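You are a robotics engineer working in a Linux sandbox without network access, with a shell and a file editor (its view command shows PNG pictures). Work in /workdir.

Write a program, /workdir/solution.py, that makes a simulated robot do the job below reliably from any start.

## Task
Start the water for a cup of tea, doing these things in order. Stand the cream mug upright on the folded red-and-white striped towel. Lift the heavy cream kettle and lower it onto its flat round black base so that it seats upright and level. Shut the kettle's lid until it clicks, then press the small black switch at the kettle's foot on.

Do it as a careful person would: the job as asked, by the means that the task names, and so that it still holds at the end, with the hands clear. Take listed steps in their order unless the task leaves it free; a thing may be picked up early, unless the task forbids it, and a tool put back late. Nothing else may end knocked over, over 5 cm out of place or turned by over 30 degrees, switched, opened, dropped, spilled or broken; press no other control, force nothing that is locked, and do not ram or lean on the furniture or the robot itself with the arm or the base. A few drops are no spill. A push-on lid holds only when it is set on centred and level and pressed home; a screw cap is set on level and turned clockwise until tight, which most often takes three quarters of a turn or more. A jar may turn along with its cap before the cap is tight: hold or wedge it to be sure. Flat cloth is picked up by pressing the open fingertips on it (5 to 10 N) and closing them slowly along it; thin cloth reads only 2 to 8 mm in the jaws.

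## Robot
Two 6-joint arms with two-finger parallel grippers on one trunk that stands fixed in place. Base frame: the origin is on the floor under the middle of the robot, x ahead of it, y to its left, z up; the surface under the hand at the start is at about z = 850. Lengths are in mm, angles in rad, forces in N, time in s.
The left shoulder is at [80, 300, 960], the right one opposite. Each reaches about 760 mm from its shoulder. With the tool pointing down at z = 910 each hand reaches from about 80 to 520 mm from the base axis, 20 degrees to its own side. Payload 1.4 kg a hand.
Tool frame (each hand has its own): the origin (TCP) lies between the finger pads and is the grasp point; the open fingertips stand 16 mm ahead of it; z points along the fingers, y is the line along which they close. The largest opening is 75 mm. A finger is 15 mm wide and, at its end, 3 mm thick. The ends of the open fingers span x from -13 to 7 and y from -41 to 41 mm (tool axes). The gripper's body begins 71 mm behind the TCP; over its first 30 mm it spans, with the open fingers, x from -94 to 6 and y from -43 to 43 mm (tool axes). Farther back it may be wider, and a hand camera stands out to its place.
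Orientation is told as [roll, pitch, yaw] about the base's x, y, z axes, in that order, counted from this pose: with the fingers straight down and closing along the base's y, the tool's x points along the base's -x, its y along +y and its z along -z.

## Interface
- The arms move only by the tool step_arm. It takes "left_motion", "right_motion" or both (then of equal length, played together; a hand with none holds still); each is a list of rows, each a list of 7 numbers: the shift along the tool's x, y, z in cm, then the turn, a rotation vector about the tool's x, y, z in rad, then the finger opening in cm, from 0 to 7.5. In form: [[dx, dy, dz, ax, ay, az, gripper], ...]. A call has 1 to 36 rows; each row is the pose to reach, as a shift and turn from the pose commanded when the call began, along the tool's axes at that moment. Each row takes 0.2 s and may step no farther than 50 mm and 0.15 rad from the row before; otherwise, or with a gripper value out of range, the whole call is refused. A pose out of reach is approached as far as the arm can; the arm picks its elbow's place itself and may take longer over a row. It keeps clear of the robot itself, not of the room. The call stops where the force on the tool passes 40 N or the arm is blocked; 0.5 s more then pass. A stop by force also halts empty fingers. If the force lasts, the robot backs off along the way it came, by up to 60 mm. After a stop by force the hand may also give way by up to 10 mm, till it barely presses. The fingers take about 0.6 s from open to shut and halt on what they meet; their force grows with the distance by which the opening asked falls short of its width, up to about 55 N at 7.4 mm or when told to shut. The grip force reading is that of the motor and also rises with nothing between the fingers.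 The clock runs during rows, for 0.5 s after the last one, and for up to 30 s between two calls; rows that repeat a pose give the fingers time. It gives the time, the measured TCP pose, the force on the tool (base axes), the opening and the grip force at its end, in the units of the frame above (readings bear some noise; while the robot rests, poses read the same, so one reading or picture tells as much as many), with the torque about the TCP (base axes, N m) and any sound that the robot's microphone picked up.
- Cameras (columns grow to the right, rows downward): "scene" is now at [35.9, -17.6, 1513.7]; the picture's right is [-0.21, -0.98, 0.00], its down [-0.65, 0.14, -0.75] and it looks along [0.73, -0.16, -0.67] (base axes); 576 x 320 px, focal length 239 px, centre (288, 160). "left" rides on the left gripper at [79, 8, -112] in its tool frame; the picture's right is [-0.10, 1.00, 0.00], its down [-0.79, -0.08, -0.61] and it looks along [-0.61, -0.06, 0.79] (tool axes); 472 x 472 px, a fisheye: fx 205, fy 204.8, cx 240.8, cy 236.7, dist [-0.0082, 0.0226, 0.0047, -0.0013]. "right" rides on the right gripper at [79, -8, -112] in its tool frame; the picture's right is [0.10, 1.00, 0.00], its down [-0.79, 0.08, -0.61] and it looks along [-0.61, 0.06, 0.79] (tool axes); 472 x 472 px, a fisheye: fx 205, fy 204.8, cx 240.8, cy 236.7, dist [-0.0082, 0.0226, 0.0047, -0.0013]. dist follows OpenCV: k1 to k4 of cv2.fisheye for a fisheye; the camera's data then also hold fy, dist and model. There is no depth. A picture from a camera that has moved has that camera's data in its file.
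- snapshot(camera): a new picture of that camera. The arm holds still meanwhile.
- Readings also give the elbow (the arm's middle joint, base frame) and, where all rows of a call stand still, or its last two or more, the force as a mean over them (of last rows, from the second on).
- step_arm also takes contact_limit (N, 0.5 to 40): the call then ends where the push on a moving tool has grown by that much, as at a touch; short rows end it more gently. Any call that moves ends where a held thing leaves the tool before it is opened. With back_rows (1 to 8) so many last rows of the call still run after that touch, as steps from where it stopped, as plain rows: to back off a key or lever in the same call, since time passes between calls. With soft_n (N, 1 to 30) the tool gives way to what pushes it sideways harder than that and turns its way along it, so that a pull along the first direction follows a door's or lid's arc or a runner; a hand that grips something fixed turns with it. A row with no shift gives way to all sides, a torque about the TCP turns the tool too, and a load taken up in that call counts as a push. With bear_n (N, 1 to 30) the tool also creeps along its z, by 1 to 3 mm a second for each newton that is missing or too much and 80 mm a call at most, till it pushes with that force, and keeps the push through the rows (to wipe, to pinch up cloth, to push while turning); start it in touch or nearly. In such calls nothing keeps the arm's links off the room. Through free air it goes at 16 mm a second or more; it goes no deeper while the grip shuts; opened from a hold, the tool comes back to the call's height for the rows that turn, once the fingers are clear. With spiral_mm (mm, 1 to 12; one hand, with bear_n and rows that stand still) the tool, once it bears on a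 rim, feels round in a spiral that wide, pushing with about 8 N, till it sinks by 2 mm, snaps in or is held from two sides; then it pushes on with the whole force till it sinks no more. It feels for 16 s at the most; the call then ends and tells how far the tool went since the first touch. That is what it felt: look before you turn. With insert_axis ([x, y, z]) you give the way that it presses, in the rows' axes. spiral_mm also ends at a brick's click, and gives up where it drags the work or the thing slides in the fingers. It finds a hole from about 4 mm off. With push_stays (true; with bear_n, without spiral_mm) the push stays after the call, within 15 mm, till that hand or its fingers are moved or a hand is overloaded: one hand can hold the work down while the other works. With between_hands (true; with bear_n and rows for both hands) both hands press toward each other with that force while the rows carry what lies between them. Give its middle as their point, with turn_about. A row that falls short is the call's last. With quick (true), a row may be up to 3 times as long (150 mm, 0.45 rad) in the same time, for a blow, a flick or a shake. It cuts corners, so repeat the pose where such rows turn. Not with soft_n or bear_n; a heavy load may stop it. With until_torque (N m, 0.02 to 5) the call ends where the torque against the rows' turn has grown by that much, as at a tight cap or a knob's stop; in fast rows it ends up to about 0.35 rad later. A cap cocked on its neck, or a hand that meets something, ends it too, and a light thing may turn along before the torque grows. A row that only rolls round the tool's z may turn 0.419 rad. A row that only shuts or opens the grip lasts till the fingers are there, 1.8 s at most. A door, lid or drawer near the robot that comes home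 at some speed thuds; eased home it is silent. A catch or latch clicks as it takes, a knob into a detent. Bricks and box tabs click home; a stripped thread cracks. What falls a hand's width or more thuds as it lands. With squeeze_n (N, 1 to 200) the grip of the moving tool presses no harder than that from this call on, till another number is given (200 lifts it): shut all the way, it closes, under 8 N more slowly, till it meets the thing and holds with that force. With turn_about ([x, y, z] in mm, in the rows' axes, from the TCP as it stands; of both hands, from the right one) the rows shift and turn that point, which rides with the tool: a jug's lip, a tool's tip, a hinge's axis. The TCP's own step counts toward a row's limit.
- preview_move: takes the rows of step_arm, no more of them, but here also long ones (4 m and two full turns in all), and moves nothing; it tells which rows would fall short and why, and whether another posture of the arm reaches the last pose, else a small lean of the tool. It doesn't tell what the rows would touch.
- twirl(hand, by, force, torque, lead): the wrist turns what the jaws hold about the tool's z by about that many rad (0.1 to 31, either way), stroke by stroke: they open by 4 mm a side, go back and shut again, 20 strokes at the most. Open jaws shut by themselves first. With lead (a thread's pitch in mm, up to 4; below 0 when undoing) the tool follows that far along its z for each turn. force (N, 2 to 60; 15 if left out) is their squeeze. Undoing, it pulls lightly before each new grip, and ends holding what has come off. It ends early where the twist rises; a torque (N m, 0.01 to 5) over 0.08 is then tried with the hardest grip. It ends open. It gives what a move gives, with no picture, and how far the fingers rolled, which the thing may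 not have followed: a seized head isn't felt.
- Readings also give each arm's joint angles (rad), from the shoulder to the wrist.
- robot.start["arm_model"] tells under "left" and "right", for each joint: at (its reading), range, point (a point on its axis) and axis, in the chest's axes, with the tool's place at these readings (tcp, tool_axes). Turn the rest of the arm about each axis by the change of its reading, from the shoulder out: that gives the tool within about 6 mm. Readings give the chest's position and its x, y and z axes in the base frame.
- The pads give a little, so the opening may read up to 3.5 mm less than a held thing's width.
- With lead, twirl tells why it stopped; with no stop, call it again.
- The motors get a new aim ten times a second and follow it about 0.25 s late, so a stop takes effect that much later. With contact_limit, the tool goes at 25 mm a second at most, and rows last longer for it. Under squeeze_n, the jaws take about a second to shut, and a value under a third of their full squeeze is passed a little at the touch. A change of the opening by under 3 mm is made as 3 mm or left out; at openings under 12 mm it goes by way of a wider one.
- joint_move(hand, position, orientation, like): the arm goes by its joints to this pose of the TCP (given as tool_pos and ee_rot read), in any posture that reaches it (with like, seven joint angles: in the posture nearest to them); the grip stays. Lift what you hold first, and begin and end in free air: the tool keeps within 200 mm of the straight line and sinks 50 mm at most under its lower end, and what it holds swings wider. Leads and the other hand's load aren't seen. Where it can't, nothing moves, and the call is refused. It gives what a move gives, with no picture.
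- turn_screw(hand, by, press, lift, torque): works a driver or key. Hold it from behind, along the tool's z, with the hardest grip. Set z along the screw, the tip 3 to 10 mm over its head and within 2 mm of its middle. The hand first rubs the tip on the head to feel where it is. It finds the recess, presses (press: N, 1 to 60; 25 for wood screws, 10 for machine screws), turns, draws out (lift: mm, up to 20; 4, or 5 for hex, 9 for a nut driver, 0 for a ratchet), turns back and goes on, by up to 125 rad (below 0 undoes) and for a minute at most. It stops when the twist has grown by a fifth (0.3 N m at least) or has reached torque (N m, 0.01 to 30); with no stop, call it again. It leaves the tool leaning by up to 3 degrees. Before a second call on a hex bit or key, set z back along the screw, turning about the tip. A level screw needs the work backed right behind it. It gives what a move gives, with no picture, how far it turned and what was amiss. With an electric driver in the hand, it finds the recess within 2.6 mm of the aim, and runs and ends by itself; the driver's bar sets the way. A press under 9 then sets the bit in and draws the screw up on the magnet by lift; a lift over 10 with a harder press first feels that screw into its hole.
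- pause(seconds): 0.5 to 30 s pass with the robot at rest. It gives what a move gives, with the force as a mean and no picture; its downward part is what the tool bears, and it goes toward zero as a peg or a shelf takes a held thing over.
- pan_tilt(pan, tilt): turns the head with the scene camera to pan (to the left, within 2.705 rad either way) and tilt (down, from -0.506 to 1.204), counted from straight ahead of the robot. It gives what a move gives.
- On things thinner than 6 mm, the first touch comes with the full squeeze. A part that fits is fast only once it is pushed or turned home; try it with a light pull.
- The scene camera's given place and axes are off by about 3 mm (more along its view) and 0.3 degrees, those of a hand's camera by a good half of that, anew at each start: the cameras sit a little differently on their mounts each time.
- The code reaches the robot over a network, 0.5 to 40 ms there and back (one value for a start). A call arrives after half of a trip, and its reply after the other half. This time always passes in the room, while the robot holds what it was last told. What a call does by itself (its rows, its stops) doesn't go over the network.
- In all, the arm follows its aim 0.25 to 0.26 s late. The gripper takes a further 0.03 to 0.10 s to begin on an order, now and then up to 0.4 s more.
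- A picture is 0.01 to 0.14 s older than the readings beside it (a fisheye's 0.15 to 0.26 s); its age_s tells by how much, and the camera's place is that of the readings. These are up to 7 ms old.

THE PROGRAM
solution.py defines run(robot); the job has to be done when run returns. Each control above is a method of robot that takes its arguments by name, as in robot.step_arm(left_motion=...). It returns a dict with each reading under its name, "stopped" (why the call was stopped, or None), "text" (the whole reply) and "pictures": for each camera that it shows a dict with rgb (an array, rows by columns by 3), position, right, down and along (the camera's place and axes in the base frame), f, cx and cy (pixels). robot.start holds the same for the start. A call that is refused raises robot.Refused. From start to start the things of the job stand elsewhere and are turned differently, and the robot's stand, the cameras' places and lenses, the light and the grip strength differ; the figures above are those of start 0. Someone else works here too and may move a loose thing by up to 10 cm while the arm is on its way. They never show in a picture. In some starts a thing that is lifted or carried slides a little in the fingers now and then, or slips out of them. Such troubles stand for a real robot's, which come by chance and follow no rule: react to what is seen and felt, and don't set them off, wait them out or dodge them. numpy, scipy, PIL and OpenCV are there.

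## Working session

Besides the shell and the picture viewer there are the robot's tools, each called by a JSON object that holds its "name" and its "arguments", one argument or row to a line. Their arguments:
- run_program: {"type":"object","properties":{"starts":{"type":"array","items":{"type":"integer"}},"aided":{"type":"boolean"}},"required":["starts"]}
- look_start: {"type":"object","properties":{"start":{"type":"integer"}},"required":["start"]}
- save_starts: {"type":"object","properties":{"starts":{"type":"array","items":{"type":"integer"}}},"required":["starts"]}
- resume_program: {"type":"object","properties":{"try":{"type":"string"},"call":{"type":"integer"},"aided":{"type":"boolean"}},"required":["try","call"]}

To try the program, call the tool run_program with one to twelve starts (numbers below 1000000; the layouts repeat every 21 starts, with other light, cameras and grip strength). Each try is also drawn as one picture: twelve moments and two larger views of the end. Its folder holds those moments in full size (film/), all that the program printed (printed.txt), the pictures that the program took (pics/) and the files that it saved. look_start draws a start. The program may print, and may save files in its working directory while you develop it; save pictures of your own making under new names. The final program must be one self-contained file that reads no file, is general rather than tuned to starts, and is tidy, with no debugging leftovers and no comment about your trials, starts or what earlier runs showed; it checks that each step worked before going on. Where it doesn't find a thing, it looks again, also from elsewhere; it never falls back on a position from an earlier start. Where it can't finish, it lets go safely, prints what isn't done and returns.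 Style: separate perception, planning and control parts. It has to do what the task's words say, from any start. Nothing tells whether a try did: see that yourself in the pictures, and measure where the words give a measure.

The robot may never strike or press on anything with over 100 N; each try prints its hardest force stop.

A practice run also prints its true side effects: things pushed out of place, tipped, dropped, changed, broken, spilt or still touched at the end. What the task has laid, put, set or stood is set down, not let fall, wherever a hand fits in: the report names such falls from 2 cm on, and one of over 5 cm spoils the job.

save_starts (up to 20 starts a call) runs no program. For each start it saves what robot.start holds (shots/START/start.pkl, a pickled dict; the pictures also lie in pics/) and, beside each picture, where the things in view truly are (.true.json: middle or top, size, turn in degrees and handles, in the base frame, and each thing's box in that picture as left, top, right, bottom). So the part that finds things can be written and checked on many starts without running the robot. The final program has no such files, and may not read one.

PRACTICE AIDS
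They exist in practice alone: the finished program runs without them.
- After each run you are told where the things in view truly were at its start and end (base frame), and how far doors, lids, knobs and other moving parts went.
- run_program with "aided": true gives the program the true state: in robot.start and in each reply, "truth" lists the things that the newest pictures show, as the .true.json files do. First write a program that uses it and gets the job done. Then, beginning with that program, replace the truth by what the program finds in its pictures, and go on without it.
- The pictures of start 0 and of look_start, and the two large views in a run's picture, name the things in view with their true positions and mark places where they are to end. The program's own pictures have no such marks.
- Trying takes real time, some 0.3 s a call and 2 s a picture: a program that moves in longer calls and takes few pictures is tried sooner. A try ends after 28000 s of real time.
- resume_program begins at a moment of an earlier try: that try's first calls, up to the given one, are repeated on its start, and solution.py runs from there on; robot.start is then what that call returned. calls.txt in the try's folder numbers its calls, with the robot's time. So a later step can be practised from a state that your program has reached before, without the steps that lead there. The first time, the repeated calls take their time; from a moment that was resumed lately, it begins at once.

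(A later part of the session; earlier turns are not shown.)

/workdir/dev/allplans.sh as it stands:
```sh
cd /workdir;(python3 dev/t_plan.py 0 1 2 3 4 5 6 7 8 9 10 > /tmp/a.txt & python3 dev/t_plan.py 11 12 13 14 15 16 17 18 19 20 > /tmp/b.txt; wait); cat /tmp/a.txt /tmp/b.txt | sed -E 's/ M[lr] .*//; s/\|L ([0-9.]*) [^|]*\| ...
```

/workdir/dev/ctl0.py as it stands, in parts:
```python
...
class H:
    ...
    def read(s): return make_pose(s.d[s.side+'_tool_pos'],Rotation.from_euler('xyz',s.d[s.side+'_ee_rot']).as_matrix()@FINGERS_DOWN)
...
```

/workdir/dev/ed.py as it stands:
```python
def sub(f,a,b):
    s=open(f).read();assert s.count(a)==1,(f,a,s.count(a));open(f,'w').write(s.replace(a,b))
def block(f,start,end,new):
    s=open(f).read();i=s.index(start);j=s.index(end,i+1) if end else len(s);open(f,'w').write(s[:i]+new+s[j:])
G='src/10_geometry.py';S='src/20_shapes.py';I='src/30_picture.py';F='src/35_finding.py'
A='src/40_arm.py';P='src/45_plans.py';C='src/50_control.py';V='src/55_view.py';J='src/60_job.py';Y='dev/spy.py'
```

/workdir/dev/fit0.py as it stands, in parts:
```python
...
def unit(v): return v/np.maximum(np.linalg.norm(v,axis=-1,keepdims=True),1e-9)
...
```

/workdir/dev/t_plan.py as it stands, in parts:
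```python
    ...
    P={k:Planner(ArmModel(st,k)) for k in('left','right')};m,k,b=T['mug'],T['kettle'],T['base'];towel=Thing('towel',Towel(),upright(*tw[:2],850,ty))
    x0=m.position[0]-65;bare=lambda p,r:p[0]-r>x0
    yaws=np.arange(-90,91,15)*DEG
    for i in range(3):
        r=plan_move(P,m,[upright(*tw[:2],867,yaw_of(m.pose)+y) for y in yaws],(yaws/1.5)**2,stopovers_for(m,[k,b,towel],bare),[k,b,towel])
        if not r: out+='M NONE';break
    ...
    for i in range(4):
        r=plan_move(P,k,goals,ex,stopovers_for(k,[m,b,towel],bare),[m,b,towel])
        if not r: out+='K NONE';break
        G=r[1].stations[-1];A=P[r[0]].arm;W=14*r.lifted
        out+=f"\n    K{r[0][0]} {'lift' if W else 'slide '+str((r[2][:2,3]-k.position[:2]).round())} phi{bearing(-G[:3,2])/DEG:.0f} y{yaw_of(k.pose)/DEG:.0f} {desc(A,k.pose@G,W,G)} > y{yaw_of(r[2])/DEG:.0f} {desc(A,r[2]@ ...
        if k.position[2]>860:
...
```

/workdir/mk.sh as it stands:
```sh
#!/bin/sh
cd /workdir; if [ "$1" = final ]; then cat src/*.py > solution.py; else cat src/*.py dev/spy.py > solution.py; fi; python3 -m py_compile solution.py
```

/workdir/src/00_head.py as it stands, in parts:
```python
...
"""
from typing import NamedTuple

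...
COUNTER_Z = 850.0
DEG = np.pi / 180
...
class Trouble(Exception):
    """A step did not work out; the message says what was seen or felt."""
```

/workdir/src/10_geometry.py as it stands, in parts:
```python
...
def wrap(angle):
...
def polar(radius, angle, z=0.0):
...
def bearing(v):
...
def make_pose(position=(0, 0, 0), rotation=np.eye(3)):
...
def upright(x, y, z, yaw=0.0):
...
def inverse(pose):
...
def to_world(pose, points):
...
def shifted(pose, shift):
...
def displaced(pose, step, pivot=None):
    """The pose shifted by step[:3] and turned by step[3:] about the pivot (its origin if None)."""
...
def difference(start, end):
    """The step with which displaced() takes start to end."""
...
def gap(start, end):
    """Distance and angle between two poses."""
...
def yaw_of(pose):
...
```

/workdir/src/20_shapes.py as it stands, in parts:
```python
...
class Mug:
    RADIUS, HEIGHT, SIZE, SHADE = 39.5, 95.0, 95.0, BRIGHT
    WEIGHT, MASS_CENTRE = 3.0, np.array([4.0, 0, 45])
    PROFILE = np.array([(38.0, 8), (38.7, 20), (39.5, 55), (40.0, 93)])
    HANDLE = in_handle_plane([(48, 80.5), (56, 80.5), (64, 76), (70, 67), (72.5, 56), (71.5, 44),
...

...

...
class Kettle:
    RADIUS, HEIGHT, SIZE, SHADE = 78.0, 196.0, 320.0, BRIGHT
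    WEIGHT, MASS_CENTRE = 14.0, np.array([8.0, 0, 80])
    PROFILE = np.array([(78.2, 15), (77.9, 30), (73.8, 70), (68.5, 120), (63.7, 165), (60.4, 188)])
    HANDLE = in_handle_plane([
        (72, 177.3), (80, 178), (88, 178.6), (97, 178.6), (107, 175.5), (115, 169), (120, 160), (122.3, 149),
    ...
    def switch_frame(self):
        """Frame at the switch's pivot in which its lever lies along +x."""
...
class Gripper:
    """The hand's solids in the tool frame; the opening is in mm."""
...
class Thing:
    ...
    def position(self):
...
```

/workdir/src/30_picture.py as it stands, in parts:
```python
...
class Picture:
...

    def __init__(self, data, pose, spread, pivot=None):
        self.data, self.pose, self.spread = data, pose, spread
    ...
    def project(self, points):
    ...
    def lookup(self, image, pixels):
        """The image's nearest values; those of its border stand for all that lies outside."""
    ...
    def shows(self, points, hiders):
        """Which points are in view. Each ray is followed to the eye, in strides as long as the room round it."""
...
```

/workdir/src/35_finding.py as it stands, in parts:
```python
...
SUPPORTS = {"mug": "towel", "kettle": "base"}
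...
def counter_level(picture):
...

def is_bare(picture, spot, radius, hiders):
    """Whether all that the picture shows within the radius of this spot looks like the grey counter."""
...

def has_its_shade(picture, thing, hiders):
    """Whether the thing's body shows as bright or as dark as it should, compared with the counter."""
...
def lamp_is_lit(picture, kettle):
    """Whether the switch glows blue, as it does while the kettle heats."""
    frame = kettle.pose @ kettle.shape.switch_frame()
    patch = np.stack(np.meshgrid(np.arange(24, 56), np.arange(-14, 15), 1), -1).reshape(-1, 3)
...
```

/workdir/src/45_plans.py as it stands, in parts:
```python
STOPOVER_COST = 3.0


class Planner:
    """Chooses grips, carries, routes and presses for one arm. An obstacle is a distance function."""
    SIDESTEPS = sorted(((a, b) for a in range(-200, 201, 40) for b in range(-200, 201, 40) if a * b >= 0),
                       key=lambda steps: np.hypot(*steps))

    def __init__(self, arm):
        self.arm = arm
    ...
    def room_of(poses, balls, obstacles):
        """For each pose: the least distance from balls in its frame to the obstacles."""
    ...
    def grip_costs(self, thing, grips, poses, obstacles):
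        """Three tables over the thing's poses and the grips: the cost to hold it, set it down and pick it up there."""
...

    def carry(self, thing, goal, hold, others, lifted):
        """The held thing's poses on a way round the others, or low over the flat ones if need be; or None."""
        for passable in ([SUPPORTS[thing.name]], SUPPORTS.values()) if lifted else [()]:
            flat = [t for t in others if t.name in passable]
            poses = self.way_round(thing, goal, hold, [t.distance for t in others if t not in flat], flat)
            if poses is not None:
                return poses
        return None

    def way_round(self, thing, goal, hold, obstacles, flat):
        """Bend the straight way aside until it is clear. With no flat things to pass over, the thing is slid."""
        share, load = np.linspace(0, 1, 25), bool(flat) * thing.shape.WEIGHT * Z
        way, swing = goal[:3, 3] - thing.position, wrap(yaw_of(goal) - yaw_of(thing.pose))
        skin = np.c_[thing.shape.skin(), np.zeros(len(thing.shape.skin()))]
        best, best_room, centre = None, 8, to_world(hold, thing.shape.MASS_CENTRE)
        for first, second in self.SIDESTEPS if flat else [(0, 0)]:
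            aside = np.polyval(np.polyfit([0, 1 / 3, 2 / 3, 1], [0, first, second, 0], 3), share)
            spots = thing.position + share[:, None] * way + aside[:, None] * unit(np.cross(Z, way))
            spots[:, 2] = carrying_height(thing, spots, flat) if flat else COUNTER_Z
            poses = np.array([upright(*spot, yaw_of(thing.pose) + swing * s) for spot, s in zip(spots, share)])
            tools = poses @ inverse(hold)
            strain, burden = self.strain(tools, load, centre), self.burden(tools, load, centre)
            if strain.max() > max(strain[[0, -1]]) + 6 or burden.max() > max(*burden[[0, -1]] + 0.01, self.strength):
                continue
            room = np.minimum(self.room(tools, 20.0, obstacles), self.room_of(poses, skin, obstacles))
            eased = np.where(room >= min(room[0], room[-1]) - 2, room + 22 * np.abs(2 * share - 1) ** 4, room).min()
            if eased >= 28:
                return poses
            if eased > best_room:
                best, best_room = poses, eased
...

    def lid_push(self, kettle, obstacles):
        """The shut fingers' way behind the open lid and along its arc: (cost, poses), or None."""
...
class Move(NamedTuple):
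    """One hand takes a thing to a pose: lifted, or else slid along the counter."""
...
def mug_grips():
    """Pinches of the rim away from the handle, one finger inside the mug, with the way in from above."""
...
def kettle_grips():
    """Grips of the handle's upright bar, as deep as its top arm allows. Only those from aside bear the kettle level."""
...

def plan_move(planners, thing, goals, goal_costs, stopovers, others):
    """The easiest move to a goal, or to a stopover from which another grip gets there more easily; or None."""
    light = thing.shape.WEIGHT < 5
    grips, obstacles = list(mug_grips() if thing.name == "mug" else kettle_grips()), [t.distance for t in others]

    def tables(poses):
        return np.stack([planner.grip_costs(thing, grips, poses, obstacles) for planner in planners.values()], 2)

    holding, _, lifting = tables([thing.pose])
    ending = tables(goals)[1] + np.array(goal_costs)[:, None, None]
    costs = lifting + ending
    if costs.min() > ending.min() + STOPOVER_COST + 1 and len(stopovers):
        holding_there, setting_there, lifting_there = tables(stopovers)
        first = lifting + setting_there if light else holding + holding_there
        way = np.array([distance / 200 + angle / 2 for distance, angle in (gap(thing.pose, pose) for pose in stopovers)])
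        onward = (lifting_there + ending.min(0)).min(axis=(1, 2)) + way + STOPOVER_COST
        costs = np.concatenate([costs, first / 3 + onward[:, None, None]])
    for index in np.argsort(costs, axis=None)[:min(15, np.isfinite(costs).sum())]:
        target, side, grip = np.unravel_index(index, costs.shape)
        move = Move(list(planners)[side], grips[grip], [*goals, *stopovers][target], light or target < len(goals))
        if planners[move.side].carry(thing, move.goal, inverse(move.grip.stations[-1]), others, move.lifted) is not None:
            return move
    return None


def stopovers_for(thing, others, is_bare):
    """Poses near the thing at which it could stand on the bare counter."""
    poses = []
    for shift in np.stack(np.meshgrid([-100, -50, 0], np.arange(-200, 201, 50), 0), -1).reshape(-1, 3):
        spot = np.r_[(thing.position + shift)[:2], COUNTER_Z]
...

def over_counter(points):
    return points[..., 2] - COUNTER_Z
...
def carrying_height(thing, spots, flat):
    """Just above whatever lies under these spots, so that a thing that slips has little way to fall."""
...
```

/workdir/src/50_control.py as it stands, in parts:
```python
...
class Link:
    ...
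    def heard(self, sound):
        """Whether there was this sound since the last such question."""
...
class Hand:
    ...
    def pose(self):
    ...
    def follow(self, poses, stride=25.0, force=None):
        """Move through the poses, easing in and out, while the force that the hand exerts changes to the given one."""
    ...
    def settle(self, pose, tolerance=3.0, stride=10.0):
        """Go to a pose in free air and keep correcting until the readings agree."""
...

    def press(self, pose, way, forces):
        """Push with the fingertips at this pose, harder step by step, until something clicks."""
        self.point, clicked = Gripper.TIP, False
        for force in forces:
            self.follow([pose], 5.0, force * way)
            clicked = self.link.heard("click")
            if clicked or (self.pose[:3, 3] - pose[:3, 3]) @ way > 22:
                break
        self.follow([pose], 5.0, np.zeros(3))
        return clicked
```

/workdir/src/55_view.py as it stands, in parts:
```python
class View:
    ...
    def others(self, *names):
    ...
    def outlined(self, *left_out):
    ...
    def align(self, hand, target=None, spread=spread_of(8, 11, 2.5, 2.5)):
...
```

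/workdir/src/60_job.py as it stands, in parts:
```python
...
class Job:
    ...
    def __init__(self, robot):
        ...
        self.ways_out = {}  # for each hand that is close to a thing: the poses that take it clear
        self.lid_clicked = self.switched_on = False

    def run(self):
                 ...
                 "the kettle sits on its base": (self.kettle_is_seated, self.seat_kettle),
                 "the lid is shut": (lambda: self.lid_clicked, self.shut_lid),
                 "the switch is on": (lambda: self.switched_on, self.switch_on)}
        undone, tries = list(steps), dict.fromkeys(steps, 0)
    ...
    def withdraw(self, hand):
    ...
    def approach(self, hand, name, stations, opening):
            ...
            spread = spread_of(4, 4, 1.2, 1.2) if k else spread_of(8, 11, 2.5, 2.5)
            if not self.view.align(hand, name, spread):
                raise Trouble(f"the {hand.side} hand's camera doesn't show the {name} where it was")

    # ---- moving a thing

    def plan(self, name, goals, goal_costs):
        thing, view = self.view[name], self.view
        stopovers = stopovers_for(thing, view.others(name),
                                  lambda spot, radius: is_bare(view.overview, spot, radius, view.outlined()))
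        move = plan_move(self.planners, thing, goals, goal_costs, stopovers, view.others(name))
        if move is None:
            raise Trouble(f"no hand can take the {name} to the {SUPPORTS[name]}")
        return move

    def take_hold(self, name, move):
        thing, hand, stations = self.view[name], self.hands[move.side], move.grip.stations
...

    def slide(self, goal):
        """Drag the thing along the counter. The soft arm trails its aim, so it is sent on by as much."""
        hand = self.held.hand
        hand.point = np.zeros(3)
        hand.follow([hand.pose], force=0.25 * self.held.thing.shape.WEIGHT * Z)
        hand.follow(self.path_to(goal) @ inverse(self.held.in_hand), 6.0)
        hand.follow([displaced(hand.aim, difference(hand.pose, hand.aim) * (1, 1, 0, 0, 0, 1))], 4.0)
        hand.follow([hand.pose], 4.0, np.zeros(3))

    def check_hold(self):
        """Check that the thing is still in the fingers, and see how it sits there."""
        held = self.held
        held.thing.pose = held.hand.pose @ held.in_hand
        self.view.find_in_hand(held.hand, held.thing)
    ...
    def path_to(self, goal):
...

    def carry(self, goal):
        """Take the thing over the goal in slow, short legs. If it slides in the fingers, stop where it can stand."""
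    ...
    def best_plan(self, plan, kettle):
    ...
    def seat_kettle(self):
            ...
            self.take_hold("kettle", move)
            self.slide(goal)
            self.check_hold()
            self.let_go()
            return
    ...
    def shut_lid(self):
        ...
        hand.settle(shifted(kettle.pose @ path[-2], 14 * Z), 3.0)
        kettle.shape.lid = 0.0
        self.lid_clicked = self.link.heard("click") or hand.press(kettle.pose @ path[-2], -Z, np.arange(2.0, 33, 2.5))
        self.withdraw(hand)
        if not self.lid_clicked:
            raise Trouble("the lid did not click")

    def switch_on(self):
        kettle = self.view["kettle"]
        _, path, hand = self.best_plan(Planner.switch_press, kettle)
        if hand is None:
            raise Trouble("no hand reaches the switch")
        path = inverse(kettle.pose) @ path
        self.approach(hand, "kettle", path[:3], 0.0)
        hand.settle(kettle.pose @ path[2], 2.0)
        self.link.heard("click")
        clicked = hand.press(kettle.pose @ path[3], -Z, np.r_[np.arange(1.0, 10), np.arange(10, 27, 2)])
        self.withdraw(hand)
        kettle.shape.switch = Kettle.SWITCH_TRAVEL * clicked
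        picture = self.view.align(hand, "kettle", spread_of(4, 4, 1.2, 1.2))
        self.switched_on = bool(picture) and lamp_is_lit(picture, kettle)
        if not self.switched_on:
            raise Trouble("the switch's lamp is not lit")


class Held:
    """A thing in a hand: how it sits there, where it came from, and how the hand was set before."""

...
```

```bash
cd /workdir && python3 - <<'E'
exec(open('dev/ed.py').read())
sub(S,"""    WEIGHT, MASS_CENTRE = 3.0, np.array([4.0, 0, 45])
""","""    WEIGHT, MASS_CENTRE, PIVOT = 3.0, np.array([4.0, 0, 45]), np.zeros(3)
""")
sub(S,"""    WEIGHT, MASS_CENTRE = 14.0, np.array([8.0, 0, 80])
""","""    WEIGHT, MASS_CENTRE = 14.0, np.array([8.0, 0, 80])
    PIVOT = np.array([-45.0, 0, 0])  # it turns about this point when its handle is swung aside
""")
block(F,"def is_bare(","def has_its_shade",'''def are_bare(picture, spots, radius, hiders):
    """For each spot: whether all that the picture shows within the radius looks like the grey counter."""
    disc = polar(np.linspace(0.2, 1, 5)[:, None] * radius, np.arange(20) * np.pi / 10).reshape(-1, 3)
    points = (spots[:, None] + disc).reshape(-1, 3)
    pixels = picture.project(points)
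    level, colour = picture.lookup(picture.cream, pixels) / counter_level(picture), picture.lookup(picture.rgb, pixels)
    colour = colour / np.median(picture.rgb, axis=(0, 1))
    odd = (level < 0.45) | (level > 1.5) | (colour[:, 0] > 1.3 * colour[:, 2])
    odd[odd] = picture.shows(points[odd] + 3 * Z, hiders)
    return odd.reshape(len(spots), -1).sum(1) < 8


''')
block(P,"def stopovers_for(","def over_counter",'''def stopovers_for(thing, others):
    """Poses on the counter beside the thing or nearer to the robot, clear of the others."""
    shape = thing.shape
    runs = polar(np.r_[-200:0:50, 50:201:50][:, None], np.arange(-80, 81, 20) * DEG).reshape(-1, 3)
    start = upright(*thing.position[:2], COUNTER_Z, yaw_of(thing.pose))
    poses = np.array([start @ upright(*shape.PIVOT + run, turned) @ make_pose(-shape.PIVOT)
                      for run in (np.zeros(3), *runs) for turned in np.arange(-100, 101, 20) * DEG])
    poses = poses[np.abs(poses[:, 0, 3] - thing.position[0] + 45) < 75]
    return poses[Planner.room_of(poses, as_balls(shape.skin()), [t.distance for t in others]) > 30]


def dragged(thing, goal, count):
    """Poses to the goal for a thing that trails its handle like a cart: it turns, runs straight and turns again."""
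    pivot, first, share = thing.shape.PIVOT, yaw_of(thing.pose), np.linspace(0, 3, count)
    start = to_world(thing.pose, pivot)
    run = to_world(goal, pivot) - start
    course = wrap(2 * (bearing(run) - first)) / 2 if np.linalg.norm(run) > 25 else 0.0
    yaws = first + np.interp(share, range(4), (0, course, course, wrap(yaw_of(goal) - first)))
    spots = start + np.clip(share - 1, 0, 1)[:, None] * run
    return np.array([upright(*spot[:2], COUNTER_Z, yaw) @ make_pose(-pivot) for spot, yaw in zip(spots, yaws)])


def carried(thing, goal, flat):
    """Ways to the goal, low over the flat things: first the straight one, then ever more bent aside."""
    share = np.linspace(0, 1, 25)
    way, swing = goal[:3, 3] - thing.position, wrap(yaw_of(goal) - yaw_of(thing.pose))
    for first, second in SIDESTEPS:
        aside = np.polyval(np.polyfit([0, 1 / 3, 2 / 3, 1], [0, first, second, 0], 3), share)
        spots = thing.position + share[:, None] * way + aside[:, None] * unit(np.cross(Z, way))
        spots[:, 2] = carrying_height(thing, spots, flat)
        yield np.array([upright(*spot, yaw_of(thing.pose) + swing * s) for spot, s in zip(spots, share)])


def as_balls(points):
    return np.c_[points, np.zeros(len(points))]


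''')
block(P,"    def carry(self","    def lid_push",'''    def carry(self, thing, goal, hold, others, lifted):
        """The held thing's poses on a way round the others, or low over the flat ones if need be; or None."""
        for passable in ([SUPPORTS[thing.name]], SUPPORTS.values()) if lifted else [()]:
            flat = [t for t in others if t.name in passable]
            ways = carried(thing, goal, flat) if lifted else [dragged(thing, goal, 25)]
            poses = self.clearest(ways, thing, hold, lifted, [t.distance for t in others if t not in flat])
            if poses is not None:
                return poses
        return None

    def clearest(self, ways, thing, hold, lifted, obstacles):
        """The first of the held thing's ways that has ample room, or else the one with the most; or None."""
        load = lifted * thing.shape.WEIGHT * Z, to_world(hold, thing.shape.MASS_CENTRE)
        best, best_room, skin = None, 8, as_balls(thing.shape.skin())
        for poses in ways:
            tools = poses @ inverse(hold)
            strain, burden = self.strain(tools, *load), self.burden(tools, *load)
            if strain.max() > max(strain[[0, -1]]) + 6 or burden.max() > max(*burden[[0, -1]] + 0.01, self.strength):
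                continue
            room = np.minimum(self.room(tools, 20.0, obstacles), self.room_of(poses, skin, obstacles))
            near_ends = 22 * np.linspace(-1, 1, len(poses)) ** 4
            eased = np.where(room >= min(room[0], room[-1]) - 2, room + near_ends, room).min()
            if eased >= 28:
                return poses
            if eased > best_room:
                best, best_room = poses, eased
        return best

''')
block(P,"STOPOVER_COST = 3.0","    def __init__",'''STOPOVER_COST = 3.0
SIDESTEPS = sorted(((a, b) for a in range(-200, 201, 40) for b in range(-200, 201, 40) if a * b >= 0),
                   key=lambda steps: np.hypot(*steps))


class Planner:
    """Chooses grips, carries, routes and presses for one arm. An obstacle is a distance function."""

''')
block(P,"def plan_move(","def stopovers_for(",'''def plan_move(planners, thing, goals, goal_costs, stopovers, others):
    """The easiest move to a goal, or to a stopover from which another grip gets there more easily; or None."""
    light = thing.shape.WEIGHT < 5
    grips, obstacles = list(mug_grips() if thing.name == "mug" else kettle_grips()), [t.distance for t in others]

    def tables(poses):
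        return np.stack([planner.grip_costs(thing, grips, poses, obstacles) for planner in planners.values()], 2)

    holding, _, lifting = tables([thing.pose])
    ending = tables(goals)[1] + np.array(goal_costs)[:, None, None]
    costs = lifting + ending
    if costs.min() > ending.min() + STOPOVER_COST + 1 and len(stopovers):
        holding_there, setting_there, lifting_there = tables(stopovers)
        first = lifting + setting_there
        if not light:
            first = holding + holding_there + np.stack(
                [planner.drag_costs(thing, grips, stopovers, obstacles) for planner in planners.values()], 1)
        way = np.array([distance / 200 + angle / 2 for distance, angle in (gap(thing.pose, pose) for pose in stopovers)])
        onward = (lifting_there + ending.min(0)).min(axis=(1, 2)) + way + STOPOVER_COST
        costs = np.concatenate([costs, first / 4 + onward[:, None, None]])
    for index in np.argsort(costs, axis=None)[:min(40, np.isfinite(costs).sum())]:
        target, side, grip = np.unravel_index(index, costs.shape)
        move = Move(list(planners)[side], grips[grip], [*goals, *stopovers][target], light or target < len(goals))
        if planners[move.side].carry(thing, move.goal, inverse(move.grip.stations[-1]), others, move.lifted) is not None:
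            return move
    return None


''')
sub(P,"""    def carry(self""",'''    def drag_costs(self, thing, grips, goals, obstacles):
        """A table over the goals and the grips: how awkward and tight the way is on which the thing is dragged."""
        ways = np.array([dragged(thing, goal, 7)[1:-1] for goal in goals])
        room = self.room_of(ways, as_balls(thing.shape.skin()), obstacles).min(-1)
        strain = self.strain(ways[:, None] @ np.array([grip.stations[-1:] for grip in grips])).max(-1)
        return strain + (25 / np.maximum(room[:, None], 1)) ** 2

    def carry(self''')
block(J,"    def plan(self","    def take_hold",'''    def plan(self, name, goals, goal_costs):
        thing, view = self.view[name], self.view
        stopovers = stopovers_for(thing, view.others(name))
        bare = are_bare(view.overview, stopovers[:, :3, 3], thing.shape.RADIUS + 20, view.outlined())
        move = plan_move(self.planners, thing, goals, goal_costs, stopovers[bare], view.others(name))
        if move is None:
            raise Trouble(f"no hand can take the {name} to the {SUPPORTS[name]}")
        return move

''')
block(J,"    def slide(self","    def check_hold",'''    def slide(self, goal):
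        """Drag the thing along the counter. The soft arm trails its aim, so after each leg it is sent on by as much."""
        held = self.held
        hand = held.hand
        hand.point = np.zeros(3)
        hand.follow([hand.pose], force=0.25 * held.thing.shape.WEIGHT * Z)
        for leg in np.split(self.path_to(goal)[1:] @ inverse(held.in_hand), 3):
            hand.follow(leg, 7.0)
            hand.follow([displaced(hand.aim, difference(hand.pose, hand.aim) * (1, 1, 0, 0, 0, 1))], 4.0)
            self.check_hold()
        hand.follow([hand.pose], 4.0, np.zeros(3))

''')
sub(J,"""            self.slide(goal)
            self.check_hold()
""","""            self.slide(goal)
""")
s=open('dev/t_plan.py').read()
s=s.replace("bare=lambda p,r:p[0]-r>x0","stop=lambda t,o:(lambda S:S[S[:,0,3]-t.shape.RADIUS-20>x0])(stopovers_for(t,o))").replace("stopovers_for(m,[k,b,towel],bare)","stop(m,[k,b,towel])").replace("stopovers_for(k,[m,b,towel],bare)","stop(k,[m,b,towel])")
s=s.replace("""'slide '+str((r[2][:2,3]-k.position[:2]).round())}""","""'slide '+str((r[2][:2,3]-k.position[:2]).round())+' via%.0f'%(yaw_of(dragged(k,r[2],4)[1])/DEG)}""")
open('dev/t_plan.py','w').write(s)
E
sed -n '/def lookup/,/def cover(/p;/def shows/,/def edge_dist/p' src/30_picture.py; sh dev/allplans.sh | sed -E 's/ h-?[0-9]+//g'; grep -h -o "[0-9]*s$" /tmp/a.txt /tmp/b.txt | tr '\n' ' '; grep -h -o "^#.*" /tmp/a.txt /tmp/b.txt | grep "\["
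```

```text
    def lookup(self, image, pixels):
        """The image's nearest values; those of its border stand for all that lies outside."""
        u, v = (np.clip(np.rint(pixels[..., k]), 0, image.shape[1 - k] - 1).astype(int) for k in (0, 1))
        return image[v, u]

    def cover(self, points, margin=0):
    def shows(self, points, hiders):
        """Which points are in view. Each ray is followed to the eye, in strides as long as the room round it."""
        seen = self.lookup(self.clear, self.project(points)) > 0
        ray, length = unit(self.eye - points), np.linalg.norm(self.eye - points, axis=1)
        gone = np.full(len(points), 7.0)
        for _ in range(14):
            going = np.flatnonzero(seen & (gone < length))
            if not len(going) or not hiders:
                break
            room = np.min([t.distance(points[going] + gone[going, None] * ray[going]) for t in hiders], axis=0)
            seen[going] = room > -1.2
            gone[going] += np.maximum(room, 0.35 * gone[going].clip(10, 40))
        return seen

    def edge_distances(self):

0 Kr lift phi-88 y-85 t70 el88 wy1 e0.70 b0.891 > y-105 t70 el73 wy7 e0.68 b0.945 L2.8 S0.9
1 Kr slide [-21. -55.] via-143 phi-0 y-163 t70 el47 wy-29 > y-123 t70 el76 wy28  | Kl lift phi-78 y-123 t70 el96 wy6 e0.67 b0.846 > y-150 t70 el53 wy-12 e0.85 b1.053 L4.7 S1.9
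2 Kr slide [-69. -72.] via-134 phi-70 y-94 t70 el61 wy3 > y-94 t70 el94 wy10  | Kr lift phi-78 y-94 t70 el96 wy0 e0.73 b0.860 > y-105 t70 el104 wy17 e0.56 b0.773 L2.0 S0.8
3 Kr slide [-104. -181.] via-136 phi-30 y-176 t70 el53 wy-60 > y-96 t70 el88 wy59  | Kr lift phi-88 y-96 t70 el116 wy-6 e0.73 b0.732 > y-105 t70 el89 wy4 e0.67 b0.873 L2.3 S0.8
4 Kl slide [-105.  -86.] via-143 phi-100 y-83 t70 el83 wy20 > y-63 t70 el72 wy52  | Kr lift phi-88 y-63 t70 el90 wy-1 e0.72 b0.887 > y-75 t70 el78 wy10 e0.65 b0.921 L2.4 S0.9
5 Kr slide [ -56. -139.] via-112 phi-70 y-72 t70 el47 wy8 > y-72 t70 el96 wy19  | Kr lift phi-88 y-72 t70 el101 wy-3 e0.72 b0.822 > y-90 t70 el80 wy-3 e0.74 b0.930 L2.4 S0.7
6 Kr lift phi-78 y-89 t70 el99 wy3 e0.70 b0.837 > y-120 t70 el105 wy6 e0.66 b0.784 L1.8 S0.7
7 Kr slide [-62. -63.] via-141 phi-70 y-101 t70 el78 wy-0 > y-81 t70 el82 wy29  | Kr lift phi-88 y-81 t70 el91 wy9 e0.63 b0.862 > y-105 t70 el90 wy12 e0.61 b0.855 L1.9 S1.0
8 Kr slide [-71. -71.] via-135 phi-88 y-75 t70 el60 wy1 > y-75 t70 el95 wy7  | Kr lift phi-88 y-75 t70 el95 wy7 e0.64 b0.845 > y-105 t70 el112 wy-1 e0.69 b0.741 L1.9 S0.8
9 Kl slide [-74. -42.] via-154 phi-100 y-94 t70 el76 wy16 > y-74 t70 el62 wy43  | Kr lift phi-78 y-74 t70 el90 wy4 e0.70 b0.885 > y-90 t70 el86 wy9 e0.67 b0.891 L2.2 S0.7
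10 Kr slide [-108.  -78.] via-161 phi-15 y-161 t70 el67 wy-28 > y-101 t70 el79 wy54  | Kr slide [-23. -32.] via-141 phi-60 y-101 t70 el101 wy4 > y-81 t70 el91 wy32  | Kr lift phi-78 y-81 t76 el102 wy11 e0.64 b0.820 > y-105 t76 el57 wy-6 e0.84 b1.048 L5.8 S1.0
11 Kl slide [-112.  -76.] via-148 phi-100 y-88 t70 el73 wy19 > y-68 t70 el63 wy50  | Kr lift phi-88 y-68 t70 el96 wy-3 e0.72 b0.855 > y-90 t70 el81 wy-2 e0.73 b0.926 L2.4 S0.7
12 Kr slide [-43. -83.] via-126 phi-70 y-106 t70 el92 wy-6 > y-86 t70 el90 wy27  | Kr lift phi-88 y-86 t70 el98 wy6 e0.64 b0.828 > y-105 t70 el89 wy14 e0.60 b0.858 L2.0 S1.0
13 Kr slide [-105. -122.] via-152 phi-0 y168 t70 el69 wy-59 > y-112 t70 el123 wy59  | Kr slide [15. 46.] via-72 phi-78 y-112 t70 el137 wy-36 > y-72 t70 el115 wy13  | Kr lift phi-88 y-72 t70 el118 wy1 e0.67 b0.710 > y-90 t70 el82 wy3 e0.69 b0.912 L2.5 S0.8
14 Kr slide [-53. -81.] via-157 phi-15 y-177 t70 el82 wy-49 > y-97 t70 el72 wy61  | Kr lift phi-78 y-97 t70 el106 wy-7 e0.77 b0.807 > y-105 t70 el80 wy5 e0.71 b0.925 L2.6 S0.7
15 Kr lift phi-78 y-93 t70 el96 wy7 e0.66 b0.849 > y-120 t70 el91 wy6 e0.67 b0.868 L2.0 S0.7
16 Kr lift phi-78 y-93 t70 el94 wy-9 e0.80 b0.878 > y-105 t70 el100 wy3 e0.69 b0.822 L1.8 S0.7
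17 Kr slide [-90. -78.] via-153 phi-45 y-133 t70 el75 wy-33 > y-73 t70 el72 wy46  | Kr lift phi-88 y-73 t70 el93 wy-2 e0.72 b0.867 > y-90 t70 el74 wy5 e0.70 b0.948 L2.7 S0.8
18 Kl slide [-103.  -93.] via-142 phi-100 y-102 t70 el73 wy8 > y-82 t70 el52 wy41  | Kr lift phi-78 y-82 t70 el106 wy1 e0.71 b0.796 > y-105 t70 el119 wy4 e0.67 b0.693 L1.8 S0.8
19 Kr slide [-75. -66.] via-139 phi-78 y-79 t70 el65 wy13 > y-79 t70 el97 wy20  | Kr lift phi-88 y-79 t70 el101 wy8 e0.62 b0.807 > y-105 t70 el84 wy-1 e0.72 b0.905 L2.4 S0.8
20 Kr slide [-84. -54.] via-147 phi-88 y-87 t70 el54 wy7 > y-87 t70 el89 wy13  | Kr lift phi-88 y-87 t70 el89 wy13 e0.61 b0.866 > y-120 t70 el99 wy4 e0.66 b0.815 L2.1 S0.8
2s 3s 3s 3s 3s 2s 2s 3s 3s 3s 3s 3s 3s 4s 3s 3s 2s 3s 3s 3s 4s #7 Mr h9 t35 el115 wy5 [ 456. -105.] Ml h-51 t45 el75 wy-2 
#9 Mr h14 t35 el93 wy2 [521. -80.] Ml h-46 t45 el61 wy-3 
#10 Mr h23 t45 el90 wy6 [595. -91.] Ml h-52 t58 el52 wy-13 
#12 Mr h18 t35 el96 wy6 [507. -48.] Ml h-42 t45 el74 wy-0 
#14 Mr h18 t45 el96 wy8 [559. -98.] Ml h-42 t58 el65 wy-0 
#17 Mr h12 t45 el102 wy1 [551. -82.] Ml h-48 t52 el63 wy-6 
#19 Mr h26 t35 el99 wy4 [511. -82.] Ml h-49 t45 el65 wy-4 
#20 Mr h28 t35 el104 wy14 [521. -80.] Ml h-47 t45 el61 wy-3 
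```

```bash
cd /workdir && python3 - <<'E'
exec(open('dev/ed.py').read())
block(C,"    def press(self",None,'''    def press(self, pose, way, forces):
        """Push with the fingertips at this pose, harder step by step, until something clicks."""
        self.point, clicked = Gripper.TIP, False
        for force in forces:
            with suppress(Trouble):  # the snap itself may stop the arm
                self.follow([pose], 5.0, force * way)
            clicked = self.link.heard("click")
            if clicked or self.was_stopped or (self.pose[:3, 3] - pose[:3, 3]) @ way > 22:
                break
        self.follow([shifted(pose, -8 * way)], 5.0, np.zeros(3))
        return clicked


''')
sub('src/00_head.py',"from typing","from contextlib import suppress\nfrom typing")
block(J,"    def switch_on(self","class Held",'''    def switch_on(self):
        kettle = self.view["kettle"]
        _, path, hand = self.best_plan(Planner.switch_press, kettle)
        if hand is None:
            raise Trouble("no hand reaches the switch")
        path = inverse(kettle.pose) @ path
        picture = self.approach(hand, "kettle", path[:1], 0.0)
        if not lamp_is_lit(picture, kettle):
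            self.approach(hand, "kettle", path[:3], 0.0)
            hand.settle(kettle.pose @ path[2], 2.0)
            self.link.heard("click")
            hand.press(kettle.pose @ path[3], -Z, np.r_[np.arange(2.0, 10), np.arange(10, 27, 2)])
            self.withdraw(hand)
            picture = self.approach(hand, "kettle", path[:1], 0.0)
        if not lamp_is_lit(picture, kettle):
            raise Trouble("the switch's lamp is not lit")
        kettle.shape.switch = Kettle.SWITCH_TRAVEL


''')
sub(J,"""            if not self.view.align(hand, name, spread):
                raise Trouble(f"the {hand.side} hand's camera doesn't show the {name} where it was")
""","""            picture = self.view.align(hand, name, spread)
            if not picture:
                raise Trouble(f"the {hand.side} hand's camera doesn't show the {name} where it was")
        return picture
""")
sub(J,"""        kettle.shape.lid = 0.0
        self.lid_clicked = self.link.heard("click") or hand.press(kettle.pose @ path[-2], -Z, np.arange(2.0, 33, 2.5))
        self.withdraw(hand)
        if not self.lid_clicked:
            raise Trouble("the lid did not click")
""","""        if not (self.link.heard("click") or hand.press(kettle.pose @ path[-2], -Z, np.arange(4.5, 33, 2.5))):
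            raise Trouble("the lid did not click")
        kettle.shape.lid = 0.0
""")
sub(J,"""        self.lid_clicked = self.switched_on = False
""","")
sub(J,"lambda: self.lid_clicked",'lambda: self.view["kettle"].shape.lid == 0')
sub(J,"lambda: self.switched_on",'lambda: self.view["kettle"].shape.switch > 0')
sub(F,"frame = kettle.pose @ kettle.shape.switch_frame()","frame = kettle.pose @ Kettle(switch=Kettle.SWITCH_TRAVEL).switch_frame()")
E
./mk.sh
```

```text
(no output)
```

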